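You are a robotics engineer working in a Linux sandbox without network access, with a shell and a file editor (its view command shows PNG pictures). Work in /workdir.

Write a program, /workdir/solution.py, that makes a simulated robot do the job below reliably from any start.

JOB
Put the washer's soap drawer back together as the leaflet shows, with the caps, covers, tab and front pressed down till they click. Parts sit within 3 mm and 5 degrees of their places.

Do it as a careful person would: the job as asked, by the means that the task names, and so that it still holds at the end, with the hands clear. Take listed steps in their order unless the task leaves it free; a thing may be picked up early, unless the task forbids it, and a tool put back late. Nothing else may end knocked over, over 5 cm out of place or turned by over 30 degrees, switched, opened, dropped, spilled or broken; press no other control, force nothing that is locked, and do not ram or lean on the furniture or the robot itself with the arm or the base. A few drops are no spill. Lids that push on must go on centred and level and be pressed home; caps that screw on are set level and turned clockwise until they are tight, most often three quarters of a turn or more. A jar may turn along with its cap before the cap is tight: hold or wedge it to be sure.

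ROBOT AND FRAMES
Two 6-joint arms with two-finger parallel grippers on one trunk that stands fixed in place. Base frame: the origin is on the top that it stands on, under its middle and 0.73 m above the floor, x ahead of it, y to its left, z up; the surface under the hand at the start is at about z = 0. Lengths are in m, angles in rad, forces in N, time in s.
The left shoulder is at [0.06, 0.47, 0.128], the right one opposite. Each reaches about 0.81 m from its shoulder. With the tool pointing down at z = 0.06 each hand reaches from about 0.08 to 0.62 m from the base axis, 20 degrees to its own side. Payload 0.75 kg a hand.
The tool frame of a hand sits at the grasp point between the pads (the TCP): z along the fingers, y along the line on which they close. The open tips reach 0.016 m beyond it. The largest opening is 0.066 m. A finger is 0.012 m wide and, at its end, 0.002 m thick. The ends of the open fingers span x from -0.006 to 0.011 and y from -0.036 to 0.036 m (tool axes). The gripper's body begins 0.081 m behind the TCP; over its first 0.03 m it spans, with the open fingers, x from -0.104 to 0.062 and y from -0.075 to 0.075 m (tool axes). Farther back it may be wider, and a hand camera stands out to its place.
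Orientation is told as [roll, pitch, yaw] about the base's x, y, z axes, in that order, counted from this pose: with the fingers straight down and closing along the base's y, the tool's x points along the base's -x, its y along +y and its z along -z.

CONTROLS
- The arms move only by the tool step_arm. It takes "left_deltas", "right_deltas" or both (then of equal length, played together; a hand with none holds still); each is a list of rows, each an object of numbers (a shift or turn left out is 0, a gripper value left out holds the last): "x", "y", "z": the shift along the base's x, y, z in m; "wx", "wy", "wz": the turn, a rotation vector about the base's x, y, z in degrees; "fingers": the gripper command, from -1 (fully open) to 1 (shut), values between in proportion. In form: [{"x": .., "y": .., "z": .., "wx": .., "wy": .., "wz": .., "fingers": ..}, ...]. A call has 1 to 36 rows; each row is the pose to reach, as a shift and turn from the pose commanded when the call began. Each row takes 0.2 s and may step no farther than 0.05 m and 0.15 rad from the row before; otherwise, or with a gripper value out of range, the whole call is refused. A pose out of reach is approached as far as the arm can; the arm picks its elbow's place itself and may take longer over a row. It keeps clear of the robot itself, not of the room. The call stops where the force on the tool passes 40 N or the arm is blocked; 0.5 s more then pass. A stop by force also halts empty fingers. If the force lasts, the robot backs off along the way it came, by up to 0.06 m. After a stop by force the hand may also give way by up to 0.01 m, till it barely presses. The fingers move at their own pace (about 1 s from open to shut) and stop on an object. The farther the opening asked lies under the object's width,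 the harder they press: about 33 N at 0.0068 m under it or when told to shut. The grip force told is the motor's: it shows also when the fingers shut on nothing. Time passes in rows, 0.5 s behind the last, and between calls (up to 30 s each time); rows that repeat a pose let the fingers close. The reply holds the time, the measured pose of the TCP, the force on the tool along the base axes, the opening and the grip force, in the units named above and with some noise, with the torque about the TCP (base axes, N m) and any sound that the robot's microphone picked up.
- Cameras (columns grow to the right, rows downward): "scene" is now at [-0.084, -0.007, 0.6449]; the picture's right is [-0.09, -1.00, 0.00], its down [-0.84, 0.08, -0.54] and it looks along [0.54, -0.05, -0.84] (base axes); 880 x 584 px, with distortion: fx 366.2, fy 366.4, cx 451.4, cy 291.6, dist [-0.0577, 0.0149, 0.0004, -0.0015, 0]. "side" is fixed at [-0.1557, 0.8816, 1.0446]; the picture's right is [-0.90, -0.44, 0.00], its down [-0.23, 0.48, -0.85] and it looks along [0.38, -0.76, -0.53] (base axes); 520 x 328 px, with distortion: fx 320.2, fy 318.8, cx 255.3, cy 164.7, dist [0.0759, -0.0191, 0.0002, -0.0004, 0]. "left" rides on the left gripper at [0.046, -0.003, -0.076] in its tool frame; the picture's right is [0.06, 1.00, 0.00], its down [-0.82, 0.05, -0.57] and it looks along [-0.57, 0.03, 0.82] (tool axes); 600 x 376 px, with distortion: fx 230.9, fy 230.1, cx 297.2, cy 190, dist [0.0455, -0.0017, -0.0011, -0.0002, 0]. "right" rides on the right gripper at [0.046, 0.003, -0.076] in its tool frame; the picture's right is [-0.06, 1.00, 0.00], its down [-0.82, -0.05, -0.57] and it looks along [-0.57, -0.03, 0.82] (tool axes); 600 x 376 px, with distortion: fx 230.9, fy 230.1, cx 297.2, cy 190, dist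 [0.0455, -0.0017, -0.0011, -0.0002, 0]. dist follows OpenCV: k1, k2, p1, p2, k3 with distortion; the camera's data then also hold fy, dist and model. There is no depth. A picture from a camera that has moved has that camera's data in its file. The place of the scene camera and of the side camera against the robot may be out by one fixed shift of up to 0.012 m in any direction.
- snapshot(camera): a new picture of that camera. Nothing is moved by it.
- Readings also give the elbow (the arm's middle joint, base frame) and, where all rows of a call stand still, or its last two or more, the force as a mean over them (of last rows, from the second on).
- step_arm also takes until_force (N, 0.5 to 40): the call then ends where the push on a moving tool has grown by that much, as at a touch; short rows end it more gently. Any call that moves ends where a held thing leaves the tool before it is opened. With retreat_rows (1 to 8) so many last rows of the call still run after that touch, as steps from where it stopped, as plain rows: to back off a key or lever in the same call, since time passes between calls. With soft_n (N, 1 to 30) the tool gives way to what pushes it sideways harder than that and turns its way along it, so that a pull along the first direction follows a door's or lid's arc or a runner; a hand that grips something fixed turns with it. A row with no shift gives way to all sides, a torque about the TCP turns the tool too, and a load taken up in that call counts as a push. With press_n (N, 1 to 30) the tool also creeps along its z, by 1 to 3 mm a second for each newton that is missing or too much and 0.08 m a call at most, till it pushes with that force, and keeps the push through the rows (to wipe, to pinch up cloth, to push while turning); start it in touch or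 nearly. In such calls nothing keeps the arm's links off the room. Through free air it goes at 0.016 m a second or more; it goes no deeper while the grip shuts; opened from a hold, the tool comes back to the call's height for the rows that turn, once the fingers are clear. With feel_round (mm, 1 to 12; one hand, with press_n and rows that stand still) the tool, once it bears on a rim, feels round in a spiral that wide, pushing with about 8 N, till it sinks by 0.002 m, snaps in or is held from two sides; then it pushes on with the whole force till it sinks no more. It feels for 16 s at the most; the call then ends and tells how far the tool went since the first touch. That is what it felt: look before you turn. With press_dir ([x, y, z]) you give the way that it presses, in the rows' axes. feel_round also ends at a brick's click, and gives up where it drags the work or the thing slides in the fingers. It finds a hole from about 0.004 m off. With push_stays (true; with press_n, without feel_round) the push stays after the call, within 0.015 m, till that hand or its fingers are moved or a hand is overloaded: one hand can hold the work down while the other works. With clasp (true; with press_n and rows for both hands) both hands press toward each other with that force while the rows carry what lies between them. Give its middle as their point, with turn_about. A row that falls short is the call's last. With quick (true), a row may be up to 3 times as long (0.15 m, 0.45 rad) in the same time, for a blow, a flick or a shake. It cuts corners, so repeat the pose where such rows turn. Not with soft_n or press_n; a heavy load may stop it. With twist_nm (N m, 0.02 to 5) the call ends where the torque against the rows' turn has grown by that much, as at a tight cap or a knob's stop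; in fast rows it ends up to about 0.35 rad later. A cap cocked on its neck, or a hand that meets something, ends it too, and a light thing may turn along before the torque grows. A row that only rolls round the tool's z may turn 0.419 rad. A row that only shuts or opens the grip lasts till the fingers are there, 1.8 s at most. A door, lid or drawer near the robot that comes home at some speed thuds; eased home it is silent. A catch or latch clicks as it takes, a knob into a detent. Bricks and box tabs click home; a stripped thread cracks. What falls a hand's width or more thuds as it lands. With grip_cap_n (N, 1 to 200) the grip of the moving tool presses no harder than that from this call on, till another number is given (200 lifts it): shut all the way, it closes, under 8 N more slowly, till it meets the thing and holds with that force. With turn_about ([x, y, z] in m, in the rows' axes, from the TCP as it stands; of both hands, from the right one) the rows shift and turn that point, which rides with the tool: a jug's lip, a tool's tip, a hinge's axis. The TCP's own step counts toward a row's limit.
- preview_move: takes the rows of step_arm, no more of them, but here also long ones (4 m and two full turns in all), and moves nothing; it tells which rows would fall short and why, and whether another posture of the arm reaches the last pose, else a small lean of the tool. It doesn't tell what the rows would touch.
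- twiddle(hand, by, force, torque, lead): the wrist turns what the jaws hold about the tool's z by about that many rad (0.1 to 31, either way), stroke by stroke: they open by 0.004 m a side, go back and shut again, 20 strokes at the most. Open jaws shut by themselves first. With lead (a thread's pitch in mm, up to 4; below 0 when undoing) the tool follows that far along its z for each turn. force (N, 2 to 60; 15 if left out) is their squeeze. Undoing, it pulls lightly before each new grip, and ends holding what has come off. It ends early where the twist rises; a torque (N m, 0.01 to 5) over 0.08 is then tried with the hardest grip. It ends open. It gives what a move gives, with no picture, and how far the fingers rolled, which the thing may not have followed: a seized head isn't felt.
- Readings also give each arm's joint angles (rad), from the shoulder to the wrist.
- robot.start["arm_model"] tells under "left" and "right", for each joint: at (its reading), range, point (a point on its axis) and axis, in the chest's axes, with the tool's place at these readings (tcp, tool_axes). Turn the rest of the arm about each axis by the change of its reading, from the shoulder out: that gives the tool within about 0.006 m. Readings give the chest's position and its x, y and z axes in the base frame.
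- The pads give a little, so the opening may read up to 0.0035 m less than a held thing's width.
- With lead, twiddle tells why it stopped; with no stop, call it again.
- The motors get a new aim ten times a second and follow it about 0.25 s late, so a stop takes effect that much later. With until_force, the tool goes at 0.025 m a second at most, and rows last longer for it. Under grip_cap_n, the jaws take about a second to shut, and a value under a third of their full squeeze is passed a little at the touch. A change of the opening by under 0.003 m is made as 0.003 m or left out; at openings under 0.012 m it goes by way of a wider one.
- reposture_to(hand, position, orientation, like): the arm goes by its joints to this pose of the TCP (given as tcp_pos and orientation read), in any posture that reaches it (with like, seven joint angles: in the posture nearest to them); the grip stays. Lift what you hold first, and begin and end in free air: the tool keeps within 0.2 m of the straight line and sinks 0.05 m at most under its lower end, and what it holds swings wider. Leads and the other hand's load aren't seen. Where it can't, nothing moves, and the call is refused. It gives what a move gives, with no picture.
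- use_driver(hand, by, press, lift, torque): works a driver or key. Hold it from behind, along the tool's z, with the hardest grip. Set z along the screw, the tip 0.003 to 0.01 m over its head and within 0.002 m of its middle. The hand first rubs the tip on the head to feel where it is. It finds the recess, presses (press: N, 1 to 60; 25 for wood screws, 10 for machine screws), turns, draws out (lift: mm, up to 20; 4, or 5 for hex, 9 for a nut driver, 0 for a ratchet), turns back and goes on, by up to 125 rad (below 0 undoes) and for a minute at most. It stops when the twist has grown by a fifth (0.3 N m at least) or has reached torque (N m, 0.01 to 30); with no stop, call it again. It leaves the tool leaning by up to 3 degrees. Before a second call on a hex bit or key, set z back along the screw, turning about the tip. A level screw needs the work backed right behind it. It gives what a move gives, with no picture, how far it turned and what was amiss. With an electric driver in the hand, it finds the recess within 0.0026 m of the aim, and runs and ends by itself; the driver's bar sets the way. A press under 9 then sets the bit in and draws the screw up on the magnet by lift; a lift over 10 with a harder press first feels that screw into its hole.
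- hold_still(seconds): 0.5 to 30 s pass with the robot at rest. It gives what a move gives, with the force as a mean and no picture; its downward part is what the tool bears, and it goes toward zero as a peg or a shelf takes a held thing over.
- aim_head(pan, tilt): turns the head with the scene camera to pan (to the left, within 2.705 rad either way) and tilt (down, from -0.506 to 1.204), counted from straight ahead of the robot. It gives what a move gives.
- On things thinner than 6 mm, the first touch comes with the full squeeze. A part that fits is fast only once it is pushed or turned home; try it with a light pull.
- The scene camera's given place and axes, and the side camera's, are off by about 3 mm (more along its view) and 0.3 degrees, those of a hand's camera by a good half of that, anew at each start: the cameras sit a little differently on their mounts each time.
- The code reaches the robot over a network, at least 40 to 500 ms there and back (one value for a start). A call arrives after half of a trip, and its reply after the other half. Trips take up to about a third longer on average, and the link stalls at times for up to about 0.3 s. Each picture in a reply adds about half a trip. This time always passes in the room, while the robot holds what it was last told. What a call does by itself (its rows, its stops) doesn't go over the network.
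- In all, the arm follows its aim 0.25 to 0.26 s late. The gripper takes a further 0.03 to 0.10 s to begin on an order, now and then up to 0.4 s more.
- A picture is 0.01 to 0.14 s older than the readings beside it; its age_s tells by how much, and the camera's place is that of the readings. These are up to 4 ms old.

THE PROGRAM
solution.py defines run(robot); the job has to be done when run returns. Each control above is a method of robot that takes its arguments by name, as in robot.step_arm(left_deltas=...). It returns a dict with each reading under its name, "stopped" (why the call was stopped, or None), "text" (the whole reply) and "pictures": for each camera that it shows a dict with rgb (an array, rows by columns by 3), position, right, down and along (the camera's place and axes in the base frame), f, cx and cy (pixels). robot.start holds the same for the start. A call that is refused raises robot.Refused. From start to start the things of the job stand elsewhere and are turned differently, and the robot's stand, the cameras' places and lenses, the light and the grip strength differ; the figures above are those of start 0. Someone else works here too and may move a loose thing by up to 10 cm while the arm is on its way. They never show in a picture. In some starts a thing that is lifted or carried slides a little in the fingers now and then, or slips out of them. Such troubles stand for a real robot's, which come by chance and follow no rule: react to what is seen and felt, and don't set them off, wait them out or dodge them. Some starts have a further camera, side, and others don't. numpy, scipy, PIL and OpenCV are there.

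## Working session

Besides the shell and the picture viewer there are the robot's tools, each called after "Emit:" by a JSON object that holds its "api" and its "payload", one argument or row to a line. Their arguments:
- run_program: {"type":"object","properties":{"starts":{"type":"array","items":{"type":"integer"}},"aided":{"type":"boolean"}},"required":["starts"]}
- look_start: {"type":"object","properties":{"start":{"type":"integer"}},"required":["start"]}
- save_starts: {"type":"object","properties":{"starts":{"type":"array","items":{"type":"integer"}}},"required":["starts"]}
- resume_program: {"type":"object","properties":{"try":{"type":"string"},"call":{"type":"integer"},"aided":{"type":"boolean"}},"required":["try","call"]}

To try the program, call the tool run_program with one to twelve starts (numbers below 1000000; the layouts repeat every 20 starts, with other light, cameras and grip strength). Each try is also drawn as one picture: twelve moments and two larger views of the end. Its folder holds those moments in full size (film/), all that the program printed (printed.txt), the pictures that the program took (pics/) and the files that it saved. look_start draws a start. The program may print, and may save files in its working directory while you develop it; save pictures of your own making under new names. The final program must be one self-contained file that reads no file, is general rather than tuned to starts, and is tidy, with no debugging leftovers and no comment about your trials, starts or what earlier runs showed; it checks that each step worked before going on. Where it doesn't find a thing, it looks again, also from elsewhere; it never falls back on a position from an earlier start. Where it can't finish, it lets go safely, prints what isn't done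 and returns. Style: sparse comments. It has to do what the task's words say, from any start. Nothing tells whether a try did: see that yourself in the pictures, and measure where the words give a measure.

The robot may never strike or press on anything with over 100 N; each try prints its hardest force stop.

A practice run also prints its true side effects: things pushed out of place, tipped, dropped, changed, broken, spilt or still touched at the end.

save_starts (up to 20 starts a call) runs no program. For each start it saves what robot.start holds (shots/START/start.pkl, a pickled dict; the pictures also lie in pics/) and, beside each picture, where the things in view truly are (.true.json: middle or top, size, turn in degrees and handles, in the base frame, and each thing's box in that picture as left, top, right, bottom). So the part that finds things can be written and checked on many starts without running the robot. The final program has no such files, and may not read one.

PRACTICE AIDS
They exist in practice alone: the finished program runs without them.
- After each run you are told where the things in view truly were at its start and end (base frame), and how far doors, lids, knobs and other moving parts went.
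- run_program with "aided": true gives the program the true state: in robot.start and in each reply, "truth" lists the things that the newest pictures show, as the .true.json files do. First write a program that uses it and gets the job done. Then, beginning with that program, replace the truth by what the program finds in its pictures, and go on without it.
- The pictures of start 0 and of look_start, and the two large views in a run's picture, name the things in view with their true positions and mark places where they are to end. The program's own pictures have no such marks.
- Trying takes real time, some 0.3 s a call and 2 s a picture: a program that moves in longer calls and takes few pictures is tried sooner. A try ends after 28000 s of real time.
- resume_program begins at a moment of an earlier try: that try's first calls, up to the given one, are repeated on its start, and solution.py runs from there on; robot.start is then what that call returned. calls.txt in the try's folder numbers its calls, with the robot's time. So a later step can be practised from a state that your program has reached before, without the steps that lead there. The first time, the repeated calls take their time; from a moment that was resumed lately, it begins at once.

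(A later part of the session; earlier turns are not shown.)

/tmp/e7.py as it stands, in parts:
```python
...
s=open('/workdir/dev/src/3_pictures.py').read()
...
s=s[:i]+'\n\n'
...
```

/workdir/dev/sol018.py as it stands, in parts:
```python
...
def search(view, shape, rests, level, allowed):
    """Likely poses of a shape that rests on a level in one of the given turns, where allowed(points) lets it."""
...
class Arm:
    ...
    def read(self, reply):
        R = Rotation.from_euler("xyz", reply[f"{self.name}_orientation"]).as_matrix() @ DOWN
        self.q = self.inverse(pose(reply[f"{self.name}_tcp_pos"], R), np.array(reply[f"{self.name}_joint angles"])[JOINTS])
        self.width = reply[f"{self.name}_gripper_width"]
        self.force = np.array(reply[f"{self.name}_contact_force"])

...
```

Emit:
{"api": "run_program", "payload": {
  "starts": [1021,1022,1023,1026,1027,1029,1030,1031,1032,1035,1037,1038],
  "aided": true
}}

```text
start 1021: the program ran to its end; ended at 1557 s after 862 calls; force stops 0; side effects: none; picture: runs/018_start1021/film.png
truly, at the start (base frame, m): soap drawer tub middle [0.375, -0.065, 0.029], turned -90.0 degrees; flow gate middle [0.395, -0.368, 0.044], turned -81.0 degrees; flow gate middle [0.348, -0.375, 0.044], turned -81.0 degrees; liquid soap cup middle [0.31, -0.265, 0.045], turned -81.0 degrees; long siphon cap middle [0.292, 0.245, 0.029], turned -90.0 degrees; bleach cover middle [0.405, 0.233, 0.021], turned -90.0 degrees; long siphon cap middle [0.292, 0.185, 0.029], turned -90.0 degrees; softener cover middle [0.405, 0.137, 0.021], turned -90.0 degrees; short siphon cap middle [0.292, 0.125, 0.026], turned -90.0 degrees; release tab middle [0.291, -0.384, 0.024], turned -81.0 degrees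; drawer front panel middle [0.447, -0.305, 0.049], turned -81.0 degrees; small drying mat middle [0.37, 0.185, 0.004], turned -90.0 degrees; ribbed drying mat middle [0.364, -0.317, 0.012], turned -81.0 degrees; soap drawer leaflet middle [0.618, -0.099, 0.133], turned -93.0 degrees
truly, at the end (base frame, m): soap drawer tub middle [0.383, -0.068, 0.029], turned -92.0 degrees; flow gate middle [0.462, -0.131, 0.04], turned -91.0 degrees; flow gate middle [0.443, -0.009, 0.04], turned -91.0 degrees; liquid soap cup middle [0.332, -0.007, 0.041], turned -92.0 degrees; long siphon cap middle [0.354, -0.067, 0.027], turned -143.0 degrees; bleach cover middle [0.331, -0.067, 0.064], turned -91.0 degrees; long siphon cap middle [0.382, -0.128, 0.027], turned -158.0 degrees; softener cover middle [0.344, -0.127, 0.064], turned -91.0 degrees; short siphon cap middle [0.32, -0.007, 0.028], turned -87.0 degrees; release tab middle [0.17, -0.016, 0.014], turned 18.0 degrees; drawer front panel middle [0.263, -0.065, 0.043], turned -92.0 degrees; ribbed drying mat middle [0.343, -0.324, 0.012], turned -84.0 degrees; small drying mat middle [0.37, 0.185, 0.004], turned -90.0 degrees
GAVE UP release tab

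start 1022: the program ran to its end; ended at 1094 s after 606 calls; force stops 0; side effects: none; picture: runs/018_start1022/film.png
truly, at the start (base frame, m): soap drawer tub middle [0.375, -0.065, 0.029], turned -90.0 degrees; flow gate middle [0.393, -0.38, 0.044], turned -90.0 degrees; flow gate middle [0.346, -0.38, 0.044], turned -90.0 degrees; liquid soap cup middle [0.325, -0.265, 0.045], turned -90.0 degrees; long siphon cap middle [0.292, 0.245, 0.029], turned -90.0 degrees; bleach cover middle [0.405, 0.233, 0.021], turned -90.0 degrees; long siphon cap middle [0.292, 0.185, 0.029], turned -90.0 degrees; softener cover middle [0.405, 0.137, 0.021], turned -90.0 degrees; short siphon cap middle [0.292, 0.125, 0.026], turned -90.0 degrees; release tab middle [0.288, -0.38, 0.024], turned -90.0 degrees; drawer front panel middle [0.454, -0.325, 0.049], turned -90.0 degrees; ribbed drying mat middle [0.37, -0.325, 0.012], turned -90.0 degrees; small drying mat middle [0.37, 0.185, 0.004], turned -90.0 degrees; soap drawer leaflet middle [0.619, -0.005, 0.133], turned -94.0 degrees
truly, at the end (base frame, m): soap drawer tub middle [0.379, -0.069, 0.029], turned -90.0 degrees; flow gate middle [0.464, -0.195, 0.007], turned 61.0 degrees; flow gate middle [0.438, -0.009, 0.04], turned -91.0 degrees; liquid soap cup middle [0.327, -0.009, 0.041], turned -90.0 degrees; long siphon cap middle [0.38, -0.13, 0.027], turned -155.0 degrees; bleach cover middle [0.327, -0.069, 0.064], turned -90.0 degrees; long siphon cap middle [0.35, -0.069, 0.027], turned -142.0 degrees; softener cover middle [0.342, -0.129, 0.064], turned -90.0 degrees; short siphon cap middle [0.315, -0.009, 0.028], turned -87.0 degrees; release tab middle [0.447, -0.07, 0.055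], turned -91.0 degrees; drawer front panel middle [0.259, -0.068, 0.043], turned -90.0 degrees; ribbed drying mat middle [0.355, -0.329, 0.012], turned -92.0 degrees; small drying mat middle [0.37, 0.185, 0.004], turned -90.0 degrees
GAVE UP right gate

start 1023: the program ran to its end; ended at 1259 s after 546 calls; force stops 0; side effects: none; picture: runs/018_start1023/film.png
truly, at the start (base frame, m): soap drawer tub middle [0.375, -0.065, 0.029], turned -90.0 degrees; flow gate middle [0.394, -0.38, 0.044], turned -91.0 degrees; flow gate middle [0.347, -0.379, 0.044], turned -91.0 degrees; liquid soap cup middle [0.327, -0.264, 0.045], turned -91.0 degrees; long siphon cap middle [0.287, 0.238, 0.029], turned -88.0 degrees; bleach cover middle [0.4, 0.231, 0.021], turned -88.0 degrees; long siphon cap middle [0.289, 0.178, 0.029], turned -88.0 degrees; softener cover middle [0.404, 0.135, 0.021], turned -88.0 degrees; short siphon cap middle [0.292, 0.118, 0.026], turned -88.0 degrees; release tab middle [0.289, -0.379, 0.024], turned -91.0 degrees; drawer front panel middle [0.456, -0.325, 0.049], turned -91.0 degrees; ribbed drying mat middle [0.371, -0.325, 0.012], turned -91.0 degrees; small drying mat middle [0.367, 0.181, 0.004], turned -88.0 degrees; soap drawer leaflet middle [0.629, -0.081, 0.133], turned -93.0 degrees
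truly, at the end (base frame, m): soap drawer tub middle [0.378, -0.067, 0.029], turned -90.0 degrees; flow gate middle [0.46, -0.127, 0.04], turned -90.0 degrees; flow gate middle [0.437, -0.007, 0.04], turned 90.0 degrees; liquid soap cup middle [0.327, -0.007, 0.041], turned -90.0 degrees; long siphon cap middle [0.379, -0.127, 0.027], turned -155.0 degrees; bleach cover middle [0.326, -0.067, 0.064], turned -90.0 degrees; long siphon cap middle [0.349, -0.067, 0.027], turned -141.0 degrees; softener cover middle [0.341, -0.127, 0.064], turned -90.0 degrees; short siphon cap middle [0.315, -0.007, 0.028], turned -83.0 degrees; release tab middle [0.446, -0.067, 0.055], turned -90.0 degrees; drawer front panel middle [0.258, -0.067, 0.043], turned -90.0 degrees; ribbed drying mat middle [0.355, -0.329, 0.012], turned -92.0 degrees; small drying mat middle [0.367, 0.181, 0.004], turned -88.0 degrees

start 1026: the program ran to its end; ended at 1475 s after 692 calls; force stops 0; side effects: none; picture: runs/018_start1026/film.png
truly, at the start (base frame, m): soap drawer tub middle [0.375, -0.065, 0.029], turned -90.0 degrees; flow gate middle [0.398, -0.375, 0.044], turned -86.0 degrees; flow gate middle [0.351, -0.378, 0.044], turned -86.0 degrees; liquid soap cup middle [0.323, -0.265, 0.045], turned -86.0 degrees; long siphon cap middle [0.29, 0.241, 0.029], turned -92.0 degrees; bleach cover middle [0.402, 0.226, 0.021], turned -92.0 degrees; long siphon cap middle [0.288, 0.181, 0.029], turned -92.0 degrees; softener cover middle [0.4, 0.13, 0.021], turned -92.0 degrees; short siphon cap middle [0.286, 0.121, 0.026], turned -92.0 degrees; release tab middle [0.293, -0.382, 0.024], turned -86.0 degrees; drawer front panel middle [0.456, -0.316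, 0.049], turned -86.0 degrees; small drying mat middle [0.366, 0.179, 0.004], turned -92.0 degrees; ribbed drying mat middle [0.371, -0.322, 0.012], turned -86.0 degrees; soap drawer leaflet middle [0.636, -0.083, 0.133], turned -91.0 degrees
truly, at the end (base frame, m): soap drawer tub middle [0.379, -0.068, 0.029], turned -90.0 degrees; flow gate middle [0.437, -0.008, 0.04], turned -90.0 degrees; flow gate middle [0.461, -0.128, 0.04], turned -90.0 degrees; liquid soap cup middle [0.327, -0.009, 0.041], turned -90.0 degrees; long siphon cap middle [0.381, -0.129, 0.027], turned -149.0 degrees; bleach cover middle [0.327, -0.069, 0.064], turned -90.0 degrees; long siphon cap middle [0.35, -0.069, 0.027], turned -130.0 degrees; softener cover middle [0.343, -0.129, 0.064], turned -89.0 degrees; short siphon cap middle [0.315, -0.009, 0.028], turned -97.0 degrees; release tab middle [0.447, -0.068, 0.055], turned -90.0 degrees; drawer front panel middle [0.259, -0.069, 0.043], turned -90.0 degrees; ribbed drying mat middle [0.352, -0.327, 0.012], turned -89.0 degrees; small drying mat middle [0.366, 0.179, 0.004], turned -92.0 degrees

start 1027: the program ran to its end; ended at 1175 s after 562 calls; force stops 0; side effects: none; picture: runs/018_start1027/film.png
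truly, at the start (base frame, m): soap drawer tub middle [0.375, -0.065, 0.029], turned -90.0 degrees; flow gate middle [0.393, -0.38, 0.044], turned -90.0 degrees; flow gate middle [0.346, -0.38, 0.044], turned -90.0 degrees; liquid soap cup middle [0.325, -0.265, 0.045], turned -90.0 degrees; long siphon cap middle [0.292, 0.245, 0.029], turned -90.0 degrees; bleach cover middle [0.405, 0.233, 0.021], turned -90.0 degrees; long siphon cap middle [0.292, 0.185, 0.029], turned -90.0 degrees; softener cover middle [0.405, 0.137, 0.021], turned -90.0 degrees; short siphon cap middle [0.292, 0.125, 0.026], turned -90.0 degrees; release tab middle [0.288, -0.38, 0.024], turned -90.0 degrees; drawer front panel middle [0.454, -0.325, 0.049], turned -90.0 degrees; small drying mat middle [0.37, 0.185, 0.004], turned -90.0 degrees; ribbed drying mat middle [0.37, -0.325, 0.012], turned -90.0 degrees; soap drawer leaflet middle [0.618, -0.081, 0.133], turned -91.0 degrees
truly, at the end (base frame, m): soap drawer tub middle [0.38, -0.067, 0.029], turned -90.0 degrees; flow gate middle [0.461, -0.127, 0.04], turned -89.0 degrees; flow gate middle [0.438, -0.006, 0.04], turned -89.0 degrees; liquid soap cup middle [0.327, -0.007, 0.041], turned -90.0 degrees; long siphon cap middle [0.381, -0.127, 0.027], turned -154.0 degrees; bleach cover middle [0.328, -0.067, 0.064], turned -90.0 degrees; long siphon cap middle [0.351, -0.067, 0.027], turned -141.0 degrees; softener cover middle [0.343, -0.127, 0.064], turned -90.0 degrees; short siphon cap middle [0.315, -0.007, 0.028], turned -92.0 degrees; release tab middle [0.448, -0.066, 0.055], turned -89.0 degrees; drawer front panel middle [0.26, -0.067, 0.043], turned -89.0 degrees; ribbed drying mat middle [0.353, -0.329, 0.012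], turned -92.0 degrees; small drying mat middle [0.37, 0.185, 0.004], turned -90.0 degrees

start 1029: the program ran to its end; ended at 1076 s after 557 calls; force stops 0; side effects: none; picture: runs/018_start1029/film.png
truly, at the start (base frame, m): soap drawer tub middle [0.375, -0.065, 0.029], turned -90.0 degrees; flow gate middle [0.393, -0.38, 0.044], turned -90.0 degrees; flow gate middle [0.346, -0.38, 0.044], turned -90.0 degrees; liquid soap cup middle [0.325, -0.265, 0.045], turned -90.0 degrees; long siphon cap middle [0.286, 0.239, 0.029], turned -90.0 degrees; bleach cover middle [0.399, 0.226, 0.021], turned -90.0 degrees; long siphon cap middle [0.286, 0.179, 0.029], turned -90.0 degrees; softener cover middle [0.399, 0.13, 0.021], turned -90.0 degrees; short siphon cap middle [0.285, 0.119, 0.026], turned -90.0 degrees; release tab middle [0.288, -0.38, 0.024], turned -90.0 degrees; drawer front panel middle [0.454, -0.325, 0.049], turned -90.0 degrees; small drying mat middle [0.364, 0.178, 0.004], turned -90.0 degrees; ribbed drying mat middle [0.37, -0.325, 0.012], turned -90.0 degrees; soap drawer leaflet middle [0.617, -0.008, 0.133], turned -91.0 degrees
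truly, at the end (base frame, m): soap drawer tub middle [0.379, -0.066, 0.029], turned -91.0 degrees; flow gate middle [0.438, -0.006, 0.04], turned -91.0 degrees; flow gate middle [0.46, -0.127, 0.04], turned -90.0 degrees; liquid soap cup middle [0.328, -0.006, 0.041], turned -91.0 degrees; long siphon cap middle [0.38, -0.127, 0.027], turned -155.0 degrees; bleach cover middle [0.327, -0.066, 0.064], turned -91.0 degrees; long siphon cap middle [0.35, -0.066, 0.027], turned -145.0 degrees; softener cover middle [0.342, -0.126, 0.064], turned -91.0 degrees; short siphon cap middle [0.316, -0.006, 0.028], turned -87.0 degrees; release tab middle [0.447, -0.067, 0.055], turned -90.0 degrees; drawer front panel middle [0.259, -0.065, 0.043], turned -90.0 degrees; ribbed drying mat middle [0.352, -0.329, 0.012], turned -91.0 degrees; small drying mat middle [0.364, 0.178, 0.004], turned -90.0 degrees

start 1030: the program ran to its end; ended at 1309 s after 667 calls; force stops 0; side effects: none; picture: runs/018_start1030/film.png
truly, at the start (base frame, m): soap drawer tub middle [0.375, -0.065, 0.029], turned -90.0 degrees; flow gate middle [0.396, -0.382, 0.044], turned -89.0 degrees; flow gate middle [0.349, -0.383, 0.044], turned -89.0 degrees; liquid soap cup middle [0.322, -0.269, 0.045], turned -89.0 degrees; long siphon cap middle [0.292, 0.245, 0.029], turned -90.0 degrees; bleach cover middle [0.405, 0.233, 0.021], turned -90.0 degrees; long siphon cap middle [0.292, 0.185, 0.029], turned -90.0 degrees; softener cover middle [0.405, 0.137, 0.021], turned -90.0 degrees; short siphon cap middle [0.292, 0.125, 0.026], turned -90.0 degrees; release tab middle [0.287, -0.384, 0.024], turned -89.0 degrees; drawer front panel middle [0.452, -0.289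, 0.049], turned -89.0 degrees; small drying mat middle [0.37, 0.185, 0.004], turned -90.0 degrees; ribbed drying mat middle [0.368, -0.328, 0.012], turned -89.0 degrees; soap drawer leaflet middle [0.609, -0.047, 0.133], turned -89.0 degrees
truly, at the end (base frame, m): soap drawer tub middle [0.378, -0.073, 0.029], turned -91.0 degrees; flow gate middle [0.437, -0.014, 0.04], turned -90.0 degrees; flow gate middle [0.459, -0.135, 0.04], turned -90.0 degrees; liquid soap cup middle [0.327, -0.013, 0.041], turned -91.0 degrees; long siphon cap middle [0.378, -0.133, 0.027], turned -158.0 degrees; bleach cover middle [0.326, -0.072, 0.064], turned -91.0 degrees; long siphon cap middle [0.349, -0.073, 0.027], turned -131.0 degrees; softener cover middle [0.34, -0.133, 0.064], turned -91.0 degrees; short siphon cap middle [0.315, -0.013, 0.028], turned -96.0 degrees; release tab middle [0.446, -0.074, 0.055], turned -90.0 degrees; drawer front panel middle [0.258, -0.072, 0.043], turned -91.0 degrees; ribbed drying mat middle [0.355, -0.331, 0.012], turned -91.0 degrees; small drying mat middle [0.37, 0.185, 0.004], turned -90.0 degrees

start 1031: the program ran to its end; ended at 1618 s after 831 calls; force stops 0; side effects: none; picture: runs/018_start1031/film.png
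truly, at the start (base frame, m): soap drawer tub middle [0.375, -0.065, 0.029], turned -90.0 degrees; flow gate middle [0.391, -0.367, 0.044], turned -86.0 degrees; flow gate middle [0.345, -0.371, 0.044], turned -86.0 degrees; liquid soap cup middle [0.315, -0.258, 0.045], turned -86.0 degrees; long siphon cap middle [0.292, 0.245, 0.029], turned -90.0 degrees; bleach cover middle [0.405, 0.233, 0.021], turned -90.0 degrees; long siphon cap middle [0.292, 0.185, 0.029], turned -90.0 degrees; softener cover middle [0.405, 0.137, 0.021], turned -90.0 degrees; short siphon cap middle [0.292, 0.125, 0.026], turned -90.0 degrees; release tab middle [0.287, -0.375, 0.024], turned -86.0 degrees; drawer front panel middle [0.449, -0.308, 0.049], turned -86.0 degrees; small drying mat middle [0.37, 0.185, 0.004], turned -90.0 degrees; ribbed drying mat middle [0.364, -0.314, 0.012], turned -86.0 degrees; soap drawer leaflet middle [0.625, -0.027, 0.133], turned -87.0 degrees
truly, at the end (base frame, m): soap drawer tub middle [0.381, -0.069, 0.029], turned -89.0 degrees; flow gate middle [0.463, -0.128, 0.04], turned -89.0 degrees; flow gate middle [0.438, -0.008, 0.04], turned -89.0 degrees; liquid soap cup middle [0.328, -0.01, 0.041], turned -89.0 degrees; long siphon cap middle [0.352, -0.069, 0.027], turned -144.0 degrees; bleach cover middle [0.329, -0.07, 0.064], turned -89.0 degrees; long siphon cap middle [0.383, -0.129, 0.027], turned -154.0 degrees; softener cover middle [0.345, -0.13, 0.064], turned -89.0 degrees; short siphon cap middle [0.316, -0.01, 0.028], turned -84.0 degrees; release tab middle [0.449, -0.068, 0.055], turned -89.0 degrees; drawer front panel middle [0.261, -0.071, 0.043], turned -89.0 degrees; ribbed drying mat middle [0.347, -0.319,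 0.012], turned -88.0 degrees; small drying mat middle [0.37, 0.185, 0.004], turned -90.0 degrees

start 1032: the program ran to its end; ended at 1223 s after 640 calls; force stops 0; side effects: none; picture: runs/018_start1032/film.png
truly, at the start (base frame, m): soap drawer tub middle [0.375, -0.065, 0.029], turned -90.0 degrees; flow gate middle [0.393, -0.38, 0.044], turned -90.0 degrees; flow gate middle [0.346, -0.38, 0.044], turned -90.0 degrees; liquid soap cup middle [0.325, -0.265, 0.045], turned -90.0 degrees; long siphon cap middle [0.292, 0.245, 0.029], turned -90.0 degrees; bleach cover middle [0.405, 0.233, 0.021], turned -90.0 degrees; long siphon cap middle [0.292, 0.185, 0.029], turned -90.0 degrees; softener cover middle [0.405, 0.137, 0.021], turned -90.0 degrees; short siphon cap middle [0.292, 0.125, 0.026], turned -90.0 degrees; release tab middle [0.288, -0.38, 0.024], turned -90.0 degrees; drawer front panel middle [0.454, -0.325, 0.049], turned -90.0 degrees; small drying mat middle [0.37, 0.185, 0.004], turned -90.0 degrees; ribbed drying mat middle [0.37, -0.325, 0.012], turned -90.0 degrees; soap drawer leaflet middle [0.627, -0.035, 0.133], turned -86.0 degrees
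truly, at the end (base frame, m): soap drawer tub middle [0.38, -0.072, 0.029], turned -90.0 degrees; flow gate middle [0.439, -0.012, 0.04], turned -90.0 degrees; flow gate middle [0.461, -0.132, 0.04], turned 90.0 degrees; liquid soap cup middle [0.327, -0.012, 0.041], turned -90.0 degrees; long siphon cap middle [0.351, -0.072, 0.027], turned -144.0 degrees; bleach cover middle [0.328, -0.072, 0.064], turned -90.0 degrees; long siphon cap middle [0.381, -0.132, 0.027], turned -144.0 degrees; softener cover middle [0.343, -0.132, 0.064], turned -90.0 degrees; short siphon cap middle [0.315, -0.012, 0.028], turned -86.0 degrees; release tab middle [0.448, -0.072, 0.055], turned -90.0 degrees; drawer front panel middle [0.26, -0.072, 0.043], turned -90.0 degrees; ribbed drying mat middle [0.354, -0.33, 0.012], turned -91.0 degrees; small drying mat middle [0.37, 0.185, 0.004], turned -90.0 degrees

start 1035: the program ran to its end; ended at 1053 s after 530 calls; force stops 0; side effects: none; picture: runs/018_start1035/film.png
truly, at the start (base frame, m): soap drawer tub middle [0.375, -0.065, 0.029], turned -90.0 degrees; flow gate middle [0.396, -0.365, 0.044], turned -82.0 degrees; flow gate middle [0.35, -0.372, 0.044], turned -82.0 degrees; liquid soap cup middle [0.313, -0.261, 0.045], turned -82.0 degrees; long siphon cap middle [0.292, 0.245, 0.029], turned -90.0 degrees; bleach cover middle [0.405, 0.233, 0.021], turned -90.0 degrees; long siphon cap middle [0.292, 0.185, 0.029], turned -90.0 degrees; softener cover middle [0.405, 0.137, 0.021], turned -90.0 degrees; short siphon cap middle [0.292, 0.125, 0.026], turned -90.0 degrees; release tab middle [0.292, -0.38, 0.024], turned -82.0 degrees; drawer front panel middle [0.449, -0.302,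 0.049], turned -82.0 degrees; small drying mat middle [0.37, 0.185, 0.004], turned -90.0 degrees; ribbed drying mat middle [0.365, -0.314, 0.012], turned -82.0 degrees; soap drawer leaflet middle [0.621, -0.068, 0.133], turned -92.0 degrees
truly, at the end (base frame, m): soap drawer tub middle [0.377, -0.068, 0.029], turned -90.0 degrees; flow gate middle [0.457, -0.129, 0.04], turned -90.0 degrees; flow gate middle [0.435, -0.008, 0.04], turned -90.0 degrees; liquid soap cup middle [0.325, -0.008, 0.041], turned -91.0 degrees; long siphon cap middle [0.377, -0.128, 0.027], turned -158.0 degrees; bleach cover middle [0.325, -0.068, 0.064], turned -90.0 degrees; long siphon cap middle [0.348, -0.068, 0.027], turned -143.0 degrees; softener cover middle [0.339, -0.128, 0.064], turned -90.0 degrees; short siphon cap middle [0.313, -0.007, 0.028], turned -86.0 degrees; release tab middle [0.445, -0.069, 0.055], turned -91.0 degrees; drawer front panel middle [0.257, -0.067, 0.043], turned -90.0 degrees; ribbed drying mat middle [0.35, -0.319, 0.012], turned -84.0 degrees; small drying mat middle [0.37, 0.185, 0.004], turned -90.0 degrees

start 1037: the program ran to its end; ended at 1233 s after 598 calls; force stops 0; side effects: none; picture: runs/018_start1037/film.png
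truly, at the start (base frame, m): soap drawer tub middle [0.375, -0.065, 0.029], turned -90.0 degrees; flow gate middle [0.393, -0.38, 0.044], turned -90.0 degrees; flow gate middle [0.346, -0.38, 0.044], turned -90.0 degrees; liquid soap cup middle [0.325, -0.265, 0.045], turned -90.0 degrees; long siphon cap middle [0.292, 0.245, 0.029], turned -90.0 degrees; bleach cover middle [0.405, 0.233, 0.021], turned -90.0 degrees; long siphon cap middle [0.292, 0.185, 0.029], turned -90.0 degrees; softener cover middle [0.405, 0.137, 0.021], turned -90.0 degrees; short siphon cap middle [0.292, 0.125, 0.026], turned -90.0 degrees; release tab middle [0.288, -0.38, 0.024], turned -90.0 degrees; drawer front panel middle [0.454, -0.325, 0.049], turned -90.0 degrees; small drying mat middle [0.37, 0.185, 0.004], turned -90.0 degrees; ribbed drying mat middle [0.37, -0.325, 0.012], turned -90.0 degrees; soap drawer leaflet middle [0.618, 0.023, 0.133], turned -89.0 degrees
truly, at the end (base frame, m): soap drawer tub middle [0.377, -0.066, 0.029], turned -90.0 degrees; flow gate middle [0.459, -0.125, 0.04], turned -90.0 degrees; flow gate middle [0.435, -0.004, 0.04], turned 90.0 degrees; liquid soap cup middle [0.324, -0.006, 0.041], turned -90.0 degrees; long siphon cap middle [0.348, -0.066, 0.027], turned -139.0 degrees; bleach cover middle [0.325, -0.066, 0.064], turned -90.0 degrees; long siphon cap middle [0.379, -0.126, 0.027], turned -143.0 degrees; softener cover middle [0.341, -0.126, 0.064], turned -90.0 degrees; short siphon cap middle [0.312, -0.006, 0.028], turned -84.0 degrees; release tab middle [0.445, -0.065, 0.055], turned -90.0 degrees; drawer front panel middle [0.257, -0.067, 0.043], turned -89.0 degrees; ribbed drying mat middle [0.351, -0.329, 0.012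], turned -92.0 degrees; small drying mat middle [0.37, 0.185, 0.004], turned -90.0 degrees

start 1038: the program ran to its end; ended at 1204 s after 545 calls; force stops 0; side effects: none; picture: runs/018_start1038/film.png
truly, at the start (base frame, m): soap drawer tub middle [0.375, -0.065, 0.029], turned -90.0 degrees; flow gate middle [0.393, -0.38, 0.044], turned -90.0 degrees; flow gate middle [0.346, -0.38, 0.044], turned -90.0 degrees; liquid soap cup middle [0.325, -0.265, 0.045], turned -90.0 degrees; long siphon cap middle [0.292, 0.245, 0.029], turned -90.0 degrees; bleach cover middle [0.405, 0.233, 0.021], turned -90.0 degrees; long siphon cap middle [0.292, 0.185, 0.029], turned -90.0 degrees; softener cover middle [0.405, 0.137, 0.021], turned -90.0 degrees; short siphon cap middle [0.292, 0.125, 0.026], turned -90.0 degrees; release tab middle [0.288, -0.38, 0.024], turned -90.0 degrees; drawer front panel middle [0.454, -0.325, 0.049], turned -90.0 degrees; small drying mat middle [0.37, 0.185, 0.004], turned -90.0 degrees; ribbed drying mat middle [0.37, -0.325, 0.012], turned -90.0 degrees; soap drawer leaflet middle [0.611, -0.013, 0.133], turned -92.0 degrees
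truly, at the end (base frame, m): soap drawer tub middle [0.379, -0.064, 0.029], turned -89.0 degrees; flow gate middle [0.461, -0.123, 0.04], turned -89.0 degrees; flow gate middle [0.436, -0.002, 0.04], turned -89.0 degrees; liquid soap cup middle [0.326, -0.005, 0.041], turned -89.0 degrees; long siphon cap middle [0.35, -0.064, 0.027], turned -136.0 degrees; bleach cover middle [0.327, -0.065, 0.064], turned -89.0 degrees; long siphon cap middle [0.381, -0.124, 0.027], turned -151.0 degrees; softener cover middle [0.343, -0.125, 0.064], turned -89.0 degrees; short siphon cap middle [0.314, -0.005, 0.028], turned -85.0 degrees; release tab middle [0.447, -0.062, 0.055], turned -88.0 degrees; drawer front panel middle [0.259, -0.066, 0.043], turned -89.0 degrees; ribbed drying mat middle [0.349, -0.33, 0.012], turned -92.0 degrees; small drying mat middle [0.37, 0.185, 0.004], turned -90.0 degrees
```

```bash
cd /workdir/dev; python3 sumry.py 018 | python3 -c "
import sys,re
for l in sys.stdin:
    p=l.strip().split(' | '); k=[i for i,x in enumerate(p) if 'right_gate' in x][0]
    q=[re.sub(r'the |release_|liquid_|front_|release |liquid |front |NOTE ','',x) for x in p[k:] if not re.search('snap|short|top ',x)]
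    print(p[0][7:22],'|'.join(q)[:1500])"
```

```text
start1021 1557s 288:right_gate:Rs|332:left_gate:Rs(25)|377:cup:Rs|378:DROP cup [ 302.3 -218.4  136.5]|379:thud|380:! dropped|395:cup:Rs(16)|436:tab:Rs|450:! tab did not go in|452:tab:Rs|469:! tab did not go in|471:tab:Rt|473:DROP tab [168.5 -12.5  87.6]|475:! dropped|498:tab:Rr*********|706:tab:Rr(23)|720:! tab is not where it was seen|736:tab:Lr|758:! left hand was stopped on its way|772:! right hand was stopped on its way|774:GAVE UP tab|837:panel:Rs|862:END cpu 136.26497075
start1022 1094s 270:right_gate:Rs|271:DROP right gate [ 459.7 -126.2  126. ]|273:! dropped|277:! no hand can bring right gate from where it is to its p|277:MAKE_ROOM right gate|292:panel:Rt|293:DROP panel [ 132.  -231.1  125.9]|295:! dropped|308:panel:Rt|321:! no hand can bring right gate from where it is to its p|321:MAKE_ROOM right gate|325:! no hand can bring right gate from where it is to its p|325:MAKE_ROOM right gate|329:! no hand can bring right gate from where it is to its p|329:MAKE_ROOM right gate|333:! no hand can bring right gate from where it is to its p|333:MAKE_ROOM right gate|337:! no hand can bring right gate from where it is to its p|337:MAKE_ROOM right gate|337:GAVE UP right gate|350:left_gate:Rs(24)|389:cup:Rs|428:tab:Rs|443:! tab did not go in|445:tab:Rs|457:! tab did not go in|459:tab:Rt|479:tab:Rs|497:! tab did not go in|499:tab:Rs|583:panel:Rs|606:END cpu 120.494977
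start1023 1258s 281:right_gate:Rs|323:left_gate:Rs(23)|324:DROP left gate [ 342.6 -361.9  137.9]|325:thud|326:! dropped|339:left_gate:Rs(24)|377:cup:Rs|378:DROP cup [325.7  -4.9 110. ]|380:! dropped|394:cup:Rs(16)|435:tab:Rs|524:panel:Rs|546:END cpu 145.779248457
start1026 1475s 278:right_gate:Rs|279:DROP right gate [ 452.6 -122.6  126.7]|281:! dropped|295:right_gate:Rs|321:nofind:scene|323:nofind:right*|338:! right hand was stopped on its way*|370:left_gate:Rr|392:left_gate:Rt|413:left_gate:Ls(32)|465:cup:Rs|502:tab:Rs|516:! tab did not go in|518:tab:Rs|536:! tab did not go in|538:tab:Rt|559:tab:Rs|654:panel:Rs|655:DROP panel [ 292.2 -125.8  138.1]|657:! dropped|672:panel:Rs(25)|692:END cpu 150.163831786
start1027 1175s 287:right_gate:Rs|329:left_gate:Rs(24)|372:cup:Rs|373:DROP cup [ 316.3 -250.5  140.2]|374:thud|375:! dropped|390:cup:Rs(16)|429:tab:Rs|430:DROP tab [ 322.  -300.6   95.4]|432:! dropped|446:tab:Rs|535:panel:Rs|562:END cpu 87.878811595
start1029 1076s 279:right_gate:Rs|280:DROP right gate [ 367.8 -340.1  137.5]|281:thud|282:! dropped|294:right_gate:Rs|336:left_gate:Rs(24)|381:cup:Rs(16)|382:DROP cup [329.7  -3.3 108. ]|384:! dropped|401:cup:Ls(16)|441:tab:Rs|534:panel:Rs|557:END cpu 128.599259529
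start1030 1309s 267:right_gate:Rs|311:left_gate:Rs(24)|355:cup:Rs|397:tab:Rs|398:DROP tab [443.2 -63.9  83.6]|400:! dropped|420:tab:Rt|440:tab:Lt(32)|463:tab:Rs|557:panel:Rs|558:DROP panel [ 432.6 -278.2  141.6]|560:! dropped|579:panel:Rt|596:panel:Lt(30)*|639:panel:Ls(15)|667:END cpu 125.165581796
start1031 1618s 281:right_gate:Rs|282:DROP right gate [ 392.1 -347.   154. ]|283:thud|284:! dropped|288:! no hand can bring right gate from where it is to its p|288:MAKE_ROOM right gate|303:panel:Rt|327:right_gate:Rr(29)|347:right_gate:Rr**********|575:stopped in row 7 (right hand): held thing left tool; |575:! right gate has slipped out|589:right_gate:Rs(56)|632:left_gate:Rs(24)|676:cup:Rs|720:tab:Rs|807:panel:Rs|831:END cpu 187.474880126
start1032 1223s 287:right_gate:Rs|308:! right gate did not go in|310:right_gate:Rs|351:left_gate:Rs(24)|396:cup:Rs|397:DROP cup [324.1  -3.5 107.6]|399:! dropped|415:cup:Rs(17)|459:tab:Rs|478:! tab did not go in|480:tab:Rs|499:! tab did not go in|501:tab:Rt|522:tab:Rs|613:panel:Rs|640:END cpu 133.534499661
start1035 1053s 254:right_gate:Rs|292:left_gate:Rs(24)|331:cup:Rs|371:tab:Rs|372:DROP tab [442.7 -66.1  91.4]|374:! dropped|381:! tab is not where it was seen|397:tab:Lt|418:tab:Rt(32)|434:tab:Rs|516:panel:Rs|517:DROP panel [254.8 -66.9 118.9]|519:! dropped|523:PRESS panel|530:END cpu 187.544927289
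start1037 1233s 280:right_gate:Rs|319:left_gate:Rs(23)|320:DROP left gate [428.3  -3.5 109.8]|322:! dropped|338:left_gate:Rs(25)|387:cup:Rs|428:tab:Rs|514:panel:Rs|515:DROP panel [254.  -68.  132.8]|517:! dropped|531:panel:Rt|547:panel:Rt(56)|567:panel:Ls(16)|598:END cpu 150.986469375
start1038 1203s 267:right_gate:Rs|312:left_gate:Rs(24)|313:DROP left gate [415.6 -75.9 128.1]|315:! dropped|333:left_gate:Lr|358:left_gate:Rs(32)|400:cup:Rs|442:tab:Rs|530:panel:Rs|531:DROP panel [257.4 -64.9 137.5]|533:! dropped|537:PRESS panel|545:END cpu 129.649634376
```

```bash
cd /workdir; cat > dev/t41.py <<'E'
# tab: believed offset, and true offset minus believed (from truth at the last look)
import numpy as np,glob,re,sys
np.set_printoptions(precision=1,suppress=True,linewidth=200,sign=' ',floatmode='fixed')
vec=lambda s:np.array(s.split(),float)
for d in sorted(glob.glob(f'/workdir/runs/{sys.argv[1]}_start*')):
    L=open(d+'/debug.txt').read().split('\n'); on=None
    for i,l in enumerate(L):
        if 'INSERT' in l: on='tab' in l; k=None; E=[]; W=[]
        if on and re.search('track .* tub ok',l): et=vec(re.search(r'err \[(.*?)\]',l)[1])
        if on and 'track' in l and 'release tab' in l:
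            E.append(vec(re.search(r'err \[(.*?)\]',l)[1])-et); W.append(re.search(r'track (\w).* (ok|FAIL) \S+/(\S+)/',l).groups())
        if on and 'settle' in l and 'seat' in l: k=i
        if on and k and ('did not go in' in l or 'HOME' in l):
            rows=[L[k]]+[x for x in L[k+1:i] if 'slide' in x and 'seat' in x][:2]
            P=[vec(re.search(r'seat \[(.*?)\]',x)[1]) for x in rows]
            print(d[-4:],'FAIL' if 'did not' in l else 'ok  ','w',re.search(r' w (\S+)',L[k])[1],*P,'belief-true',np.mean(E[-4:],0),' '.join(w[0]+w[2] for w in W[-2:]))
            on=None
E
python3 dev/t41.py '01[78]'
```

```text
1000 ok   w 26.9 [ 0.2 -0.3 16.8] [ 0.1 -0.5 11.8] [ 0.4  0.2  6.8] belief-true [-0.0 -0.2  0.1] l0.70 r0.98
1002 ok   w 26.8 [  0.0   0.2  16.4] [-0.2  0.2 12.5] [-0.7 -0.4  3.0] belief-true [ 0.1  0.2  0.4] l0.72 r0.93
1004 FAIL w 26.9 [ 0.3 -0.3 17.1] [  0.4   0.1  14.3] [  0.6   0.9  10.2] belief-true [-0.5 -0.3  0.4] l0.77 r1.00
1004 ok   w 26.9 [-0.0 -0.9 15.6] [  0.5   0.1  12.5] [ 0.3  0.1  5.2] belief-true [ 0.3 -0.0  0.4] l0.84 r1.00
1005 ok   w 26.9 [-0.0 -0.3 16.5] [ 0.7 -0.2 14.0] [ 0.0 -0.4  5.0] belief-true [ 0.2  0.3  0.4] l0.70 r1.00
1007 FAIL w 26.9 [ 0.2 -0.2 16.6] [ 0.1 -0.4 13.4] [ 0.5  0.9  9.9] belief-true [ 0.7 -0.6  0.3] l0.74 r0.95
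1007 FAIL w 26.9 [  0.1   0.2  16.9] [  0.8   0.6  14.8] [  1.3   1.3  11.1] belief-true [ 0.0 -0.2 -0.4] l0.79 r0.95
1007 ok   w 40.9 [ 0.3 -0.8 17.5] [ 0.4 -0.9 13.4] [ 0.1  1.2  8.6] belief-true [-0.3  0.5  0.2] l0.26 r1.00
1008 ok   w 26.9 [-0.2  0.0 17.4] [  0.0   0.3  14.0] [-0.3  0.2  6.5] belief-true [-0.5  0.9  0.4] l0.65 r1.00
1012 ok   w 26.9 [-0.1 -0.1 17.4] [  0.4   0.3  14.5] [-0.3  0.3  6.4] belief-true [-0.4  1.1  0.2] l0.34 r0.93
1014 ok   w 27.0 [  0.5   0.1  16.7] [ 0.3 -0.3 12.4] [ 0.0  0.4  5.7] belief-true [-0.1 -0.2  0.0] l0.66 r1.00
1016 FAIL w 26.8 [  0.7   0.4  19.8] [  0.6   0.3  17.1] [ 0.4  0.3  9.7] belief-true [ 0.7  0.0  0.2] l0.82 r0.91
1016 FAIL w 26.8 [  0.1   0.0  17.4] [  0.3   0.5  15.1] [ 1.0  0.7  9.8] belief-true [ 0.7 -0.4 -0.3] l0.60 r0.42
1016 FAIL w 40.8 [ 0.3 -0.7 17.0] [ 1.3 -0.3 14.9] [ 0.8 -0.1 10.0] belief-true [-0.3 -0.8  0.3] l0.54 r0.96
1016 FAIL w 26.8 [  0.1   0.5  17.0] [  0.8   0.9  12.7] [ 0.7  0.5  9.3] belief-true [ 0.1 -0.1 -0.5] l0.87 r0.90
1016 ok   w 26.8 [-0.6 -0.4 16.4] [-0.3  0.1 13.7] [-0.2  0.1  6.8] belief-true [ 0.3 -1.2 -0.4] l0.75 r0.44
1017 ok   w 26.8 [ 0.2 -0.4 18.0] [-0.1 -0.4 13.1] [-0.2 -0.5  6.1] belief-true [ 0.4 -0.4  0.2] l0.90 r1.00
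1018 ok   w 27.0 [  0.3   0.2  16.8] [  0.3   0.2  12.7] [-0.2  0.1  6.5] belief-true [-0.0  0.6  0.2] l0.85 r0.98
1020 ok   w 27.0 [-0.0 -0.2 18.3] [  0.6   0.3  15.6] [-0.6  0.3  8.2] belief-true [-0.6  0.3  0.2] l0.61 r0.90
1021 FAIL w 27.0 [-0.4 -0.1 15.6] [-0.3  0.0 12.0] [ 0.3  0.2  9.6] belief-true [ 0.5  0.4  0.6] l0.65 r0.93
1021 FAIL w 27.0 [-0.3 -0.2 17.0] [-0.3 -0.3 13.2] [ 0.4  0.3  9.9] belief-true [-0.1 -0.4  0.3] l0.73 r0.93
1022 FAIL w 27.3 [ 0.1 -0.1 15.9] [  0.3   0.1  13.0] [ 0.7 -0.1 10.5] belief-true [ 0.4 -1.5  0.5] l0.75 r0.81
1022 FAIL w 27.0 [-0.2  0.1 17.2] [-0.3  0.1 13.2] [  0.6   0.1  10.2] belief-true [ 0.4 -1.1  0.8] l0.80 r0.85
1022 FAIL w 40.9 [ 0.1 -0.5 17.3] [-0.2 -1.0 12.7] [-0.2 -0.9 12.8] belief-true [ 0.5  1.0 -0.1] l0.44 r0.98
1022 ok   w 40.9 [-0.3  0.4 16.0] [  0.2   0.4  11.6] [-0.3  1.2  4.1] belief-true [ 0.4  0.9 -0.5] l0.31 r0.98
1023 ok   w 26.7 [ 0.0 -0.2 17.1] [  0.4   0.2  14.6] [-0.1  0.5  6.4] belief-true [ 0.5  0.4  1.0] l0.56 r0.98
1026 FAIL w 26.8 [-0.1 -0.1 17.0] [-0.1  0.3 13.9] [ 0.3 -0.1 10.3] belief-true [-0.4  0.3  0.7] l0.71 r1.00
1026 FAIL w 26.8 [-0.3 -0.3 15.2] [-0.2  0.3 12.8] [  0.8   0.5  10.1] belief-true [-0.2  0.3  0.5] l0.76 r1.00
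1026 ok   w 40.8 [-0.6 -0.4 15.4] [-0.3  0.0 10.2] [-0.1  0.7  9.0] belief-true [ 0.2  1.2  0.0] l0.23 r0.96
1027 ok   w 40.8 [-0.8 -0.5 13.9] [-0.7  0.3 10.0] [-0.5  1.2  7.3] belief-true [ 0.7  1.0 -0.2] l0.07 r0.98
1029 ok   w 26.8 [  0.2   0.0  16.4] [  0.4   0.1  13.3] [-0.1  0.3  5.1] belief-true [-0.1  0.5  0.9] l0.46 r0.83
1030 ok   w 41.0 [  0.5   0.3  16.7] [  0.2   0.4  12.7] [ 0.1  0.4  2.6] belief-true [-0.1  0.8 -0.5] l0.16 r1.00
1031 ok   w 26.9 [ 0.2 -0.1 16.3] [ 0.2 -0.0 11.2] [ 0.2 -0.4  2.6] belief-true [-0.0 -0.2  0.7] l0.63 r0.75
1032 FAIL w 27.0 [  0.8   0.2  18.6] [ 0.4 -0.2 12.8] [  0.4   0.3  10.0] belief-true [ 0.2  0.0  0.2] l0.83 r0.95
1032 FAIL w 26.8 [  0.3   0.5  16.8] [  0.5   0.4  12.6] [  0.9   0.7  10.8] belief-true [ 0.1  0.3  0.2] l0.82 r0.98
1032 ok   w 40.8 [-0.6 -0.7 16.1] [ 0.1 -0.6 12.2] [-0.1  0.3  6.2] belief-true [ 0.2  1.2 -0.1] l0.27 r0.98
1035 ok   w 40.8 [-0.2 -0.2 15.3] [-0.1 -0.1 12.0] [ 0.3  1.3  4.7] belief-true [-0.2  1.1 -1.2] l0.19 r0.96
1037 ok   w 26.8 [-0.0  0.8 16.8] [-0.2  0.5 12.1] [ 0.4 -0.3  2.8] belief-true [ 0.6  0.8  0.5] l0.71 r0.98
1038 ok   w 26.8 [  0.0   0.1  16.5] [-0.4 -0.4 11.6] [-0.6 -0.1  4.1] belief-true [ 0.3  0.1  0.1] l0.90 r0.71
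```

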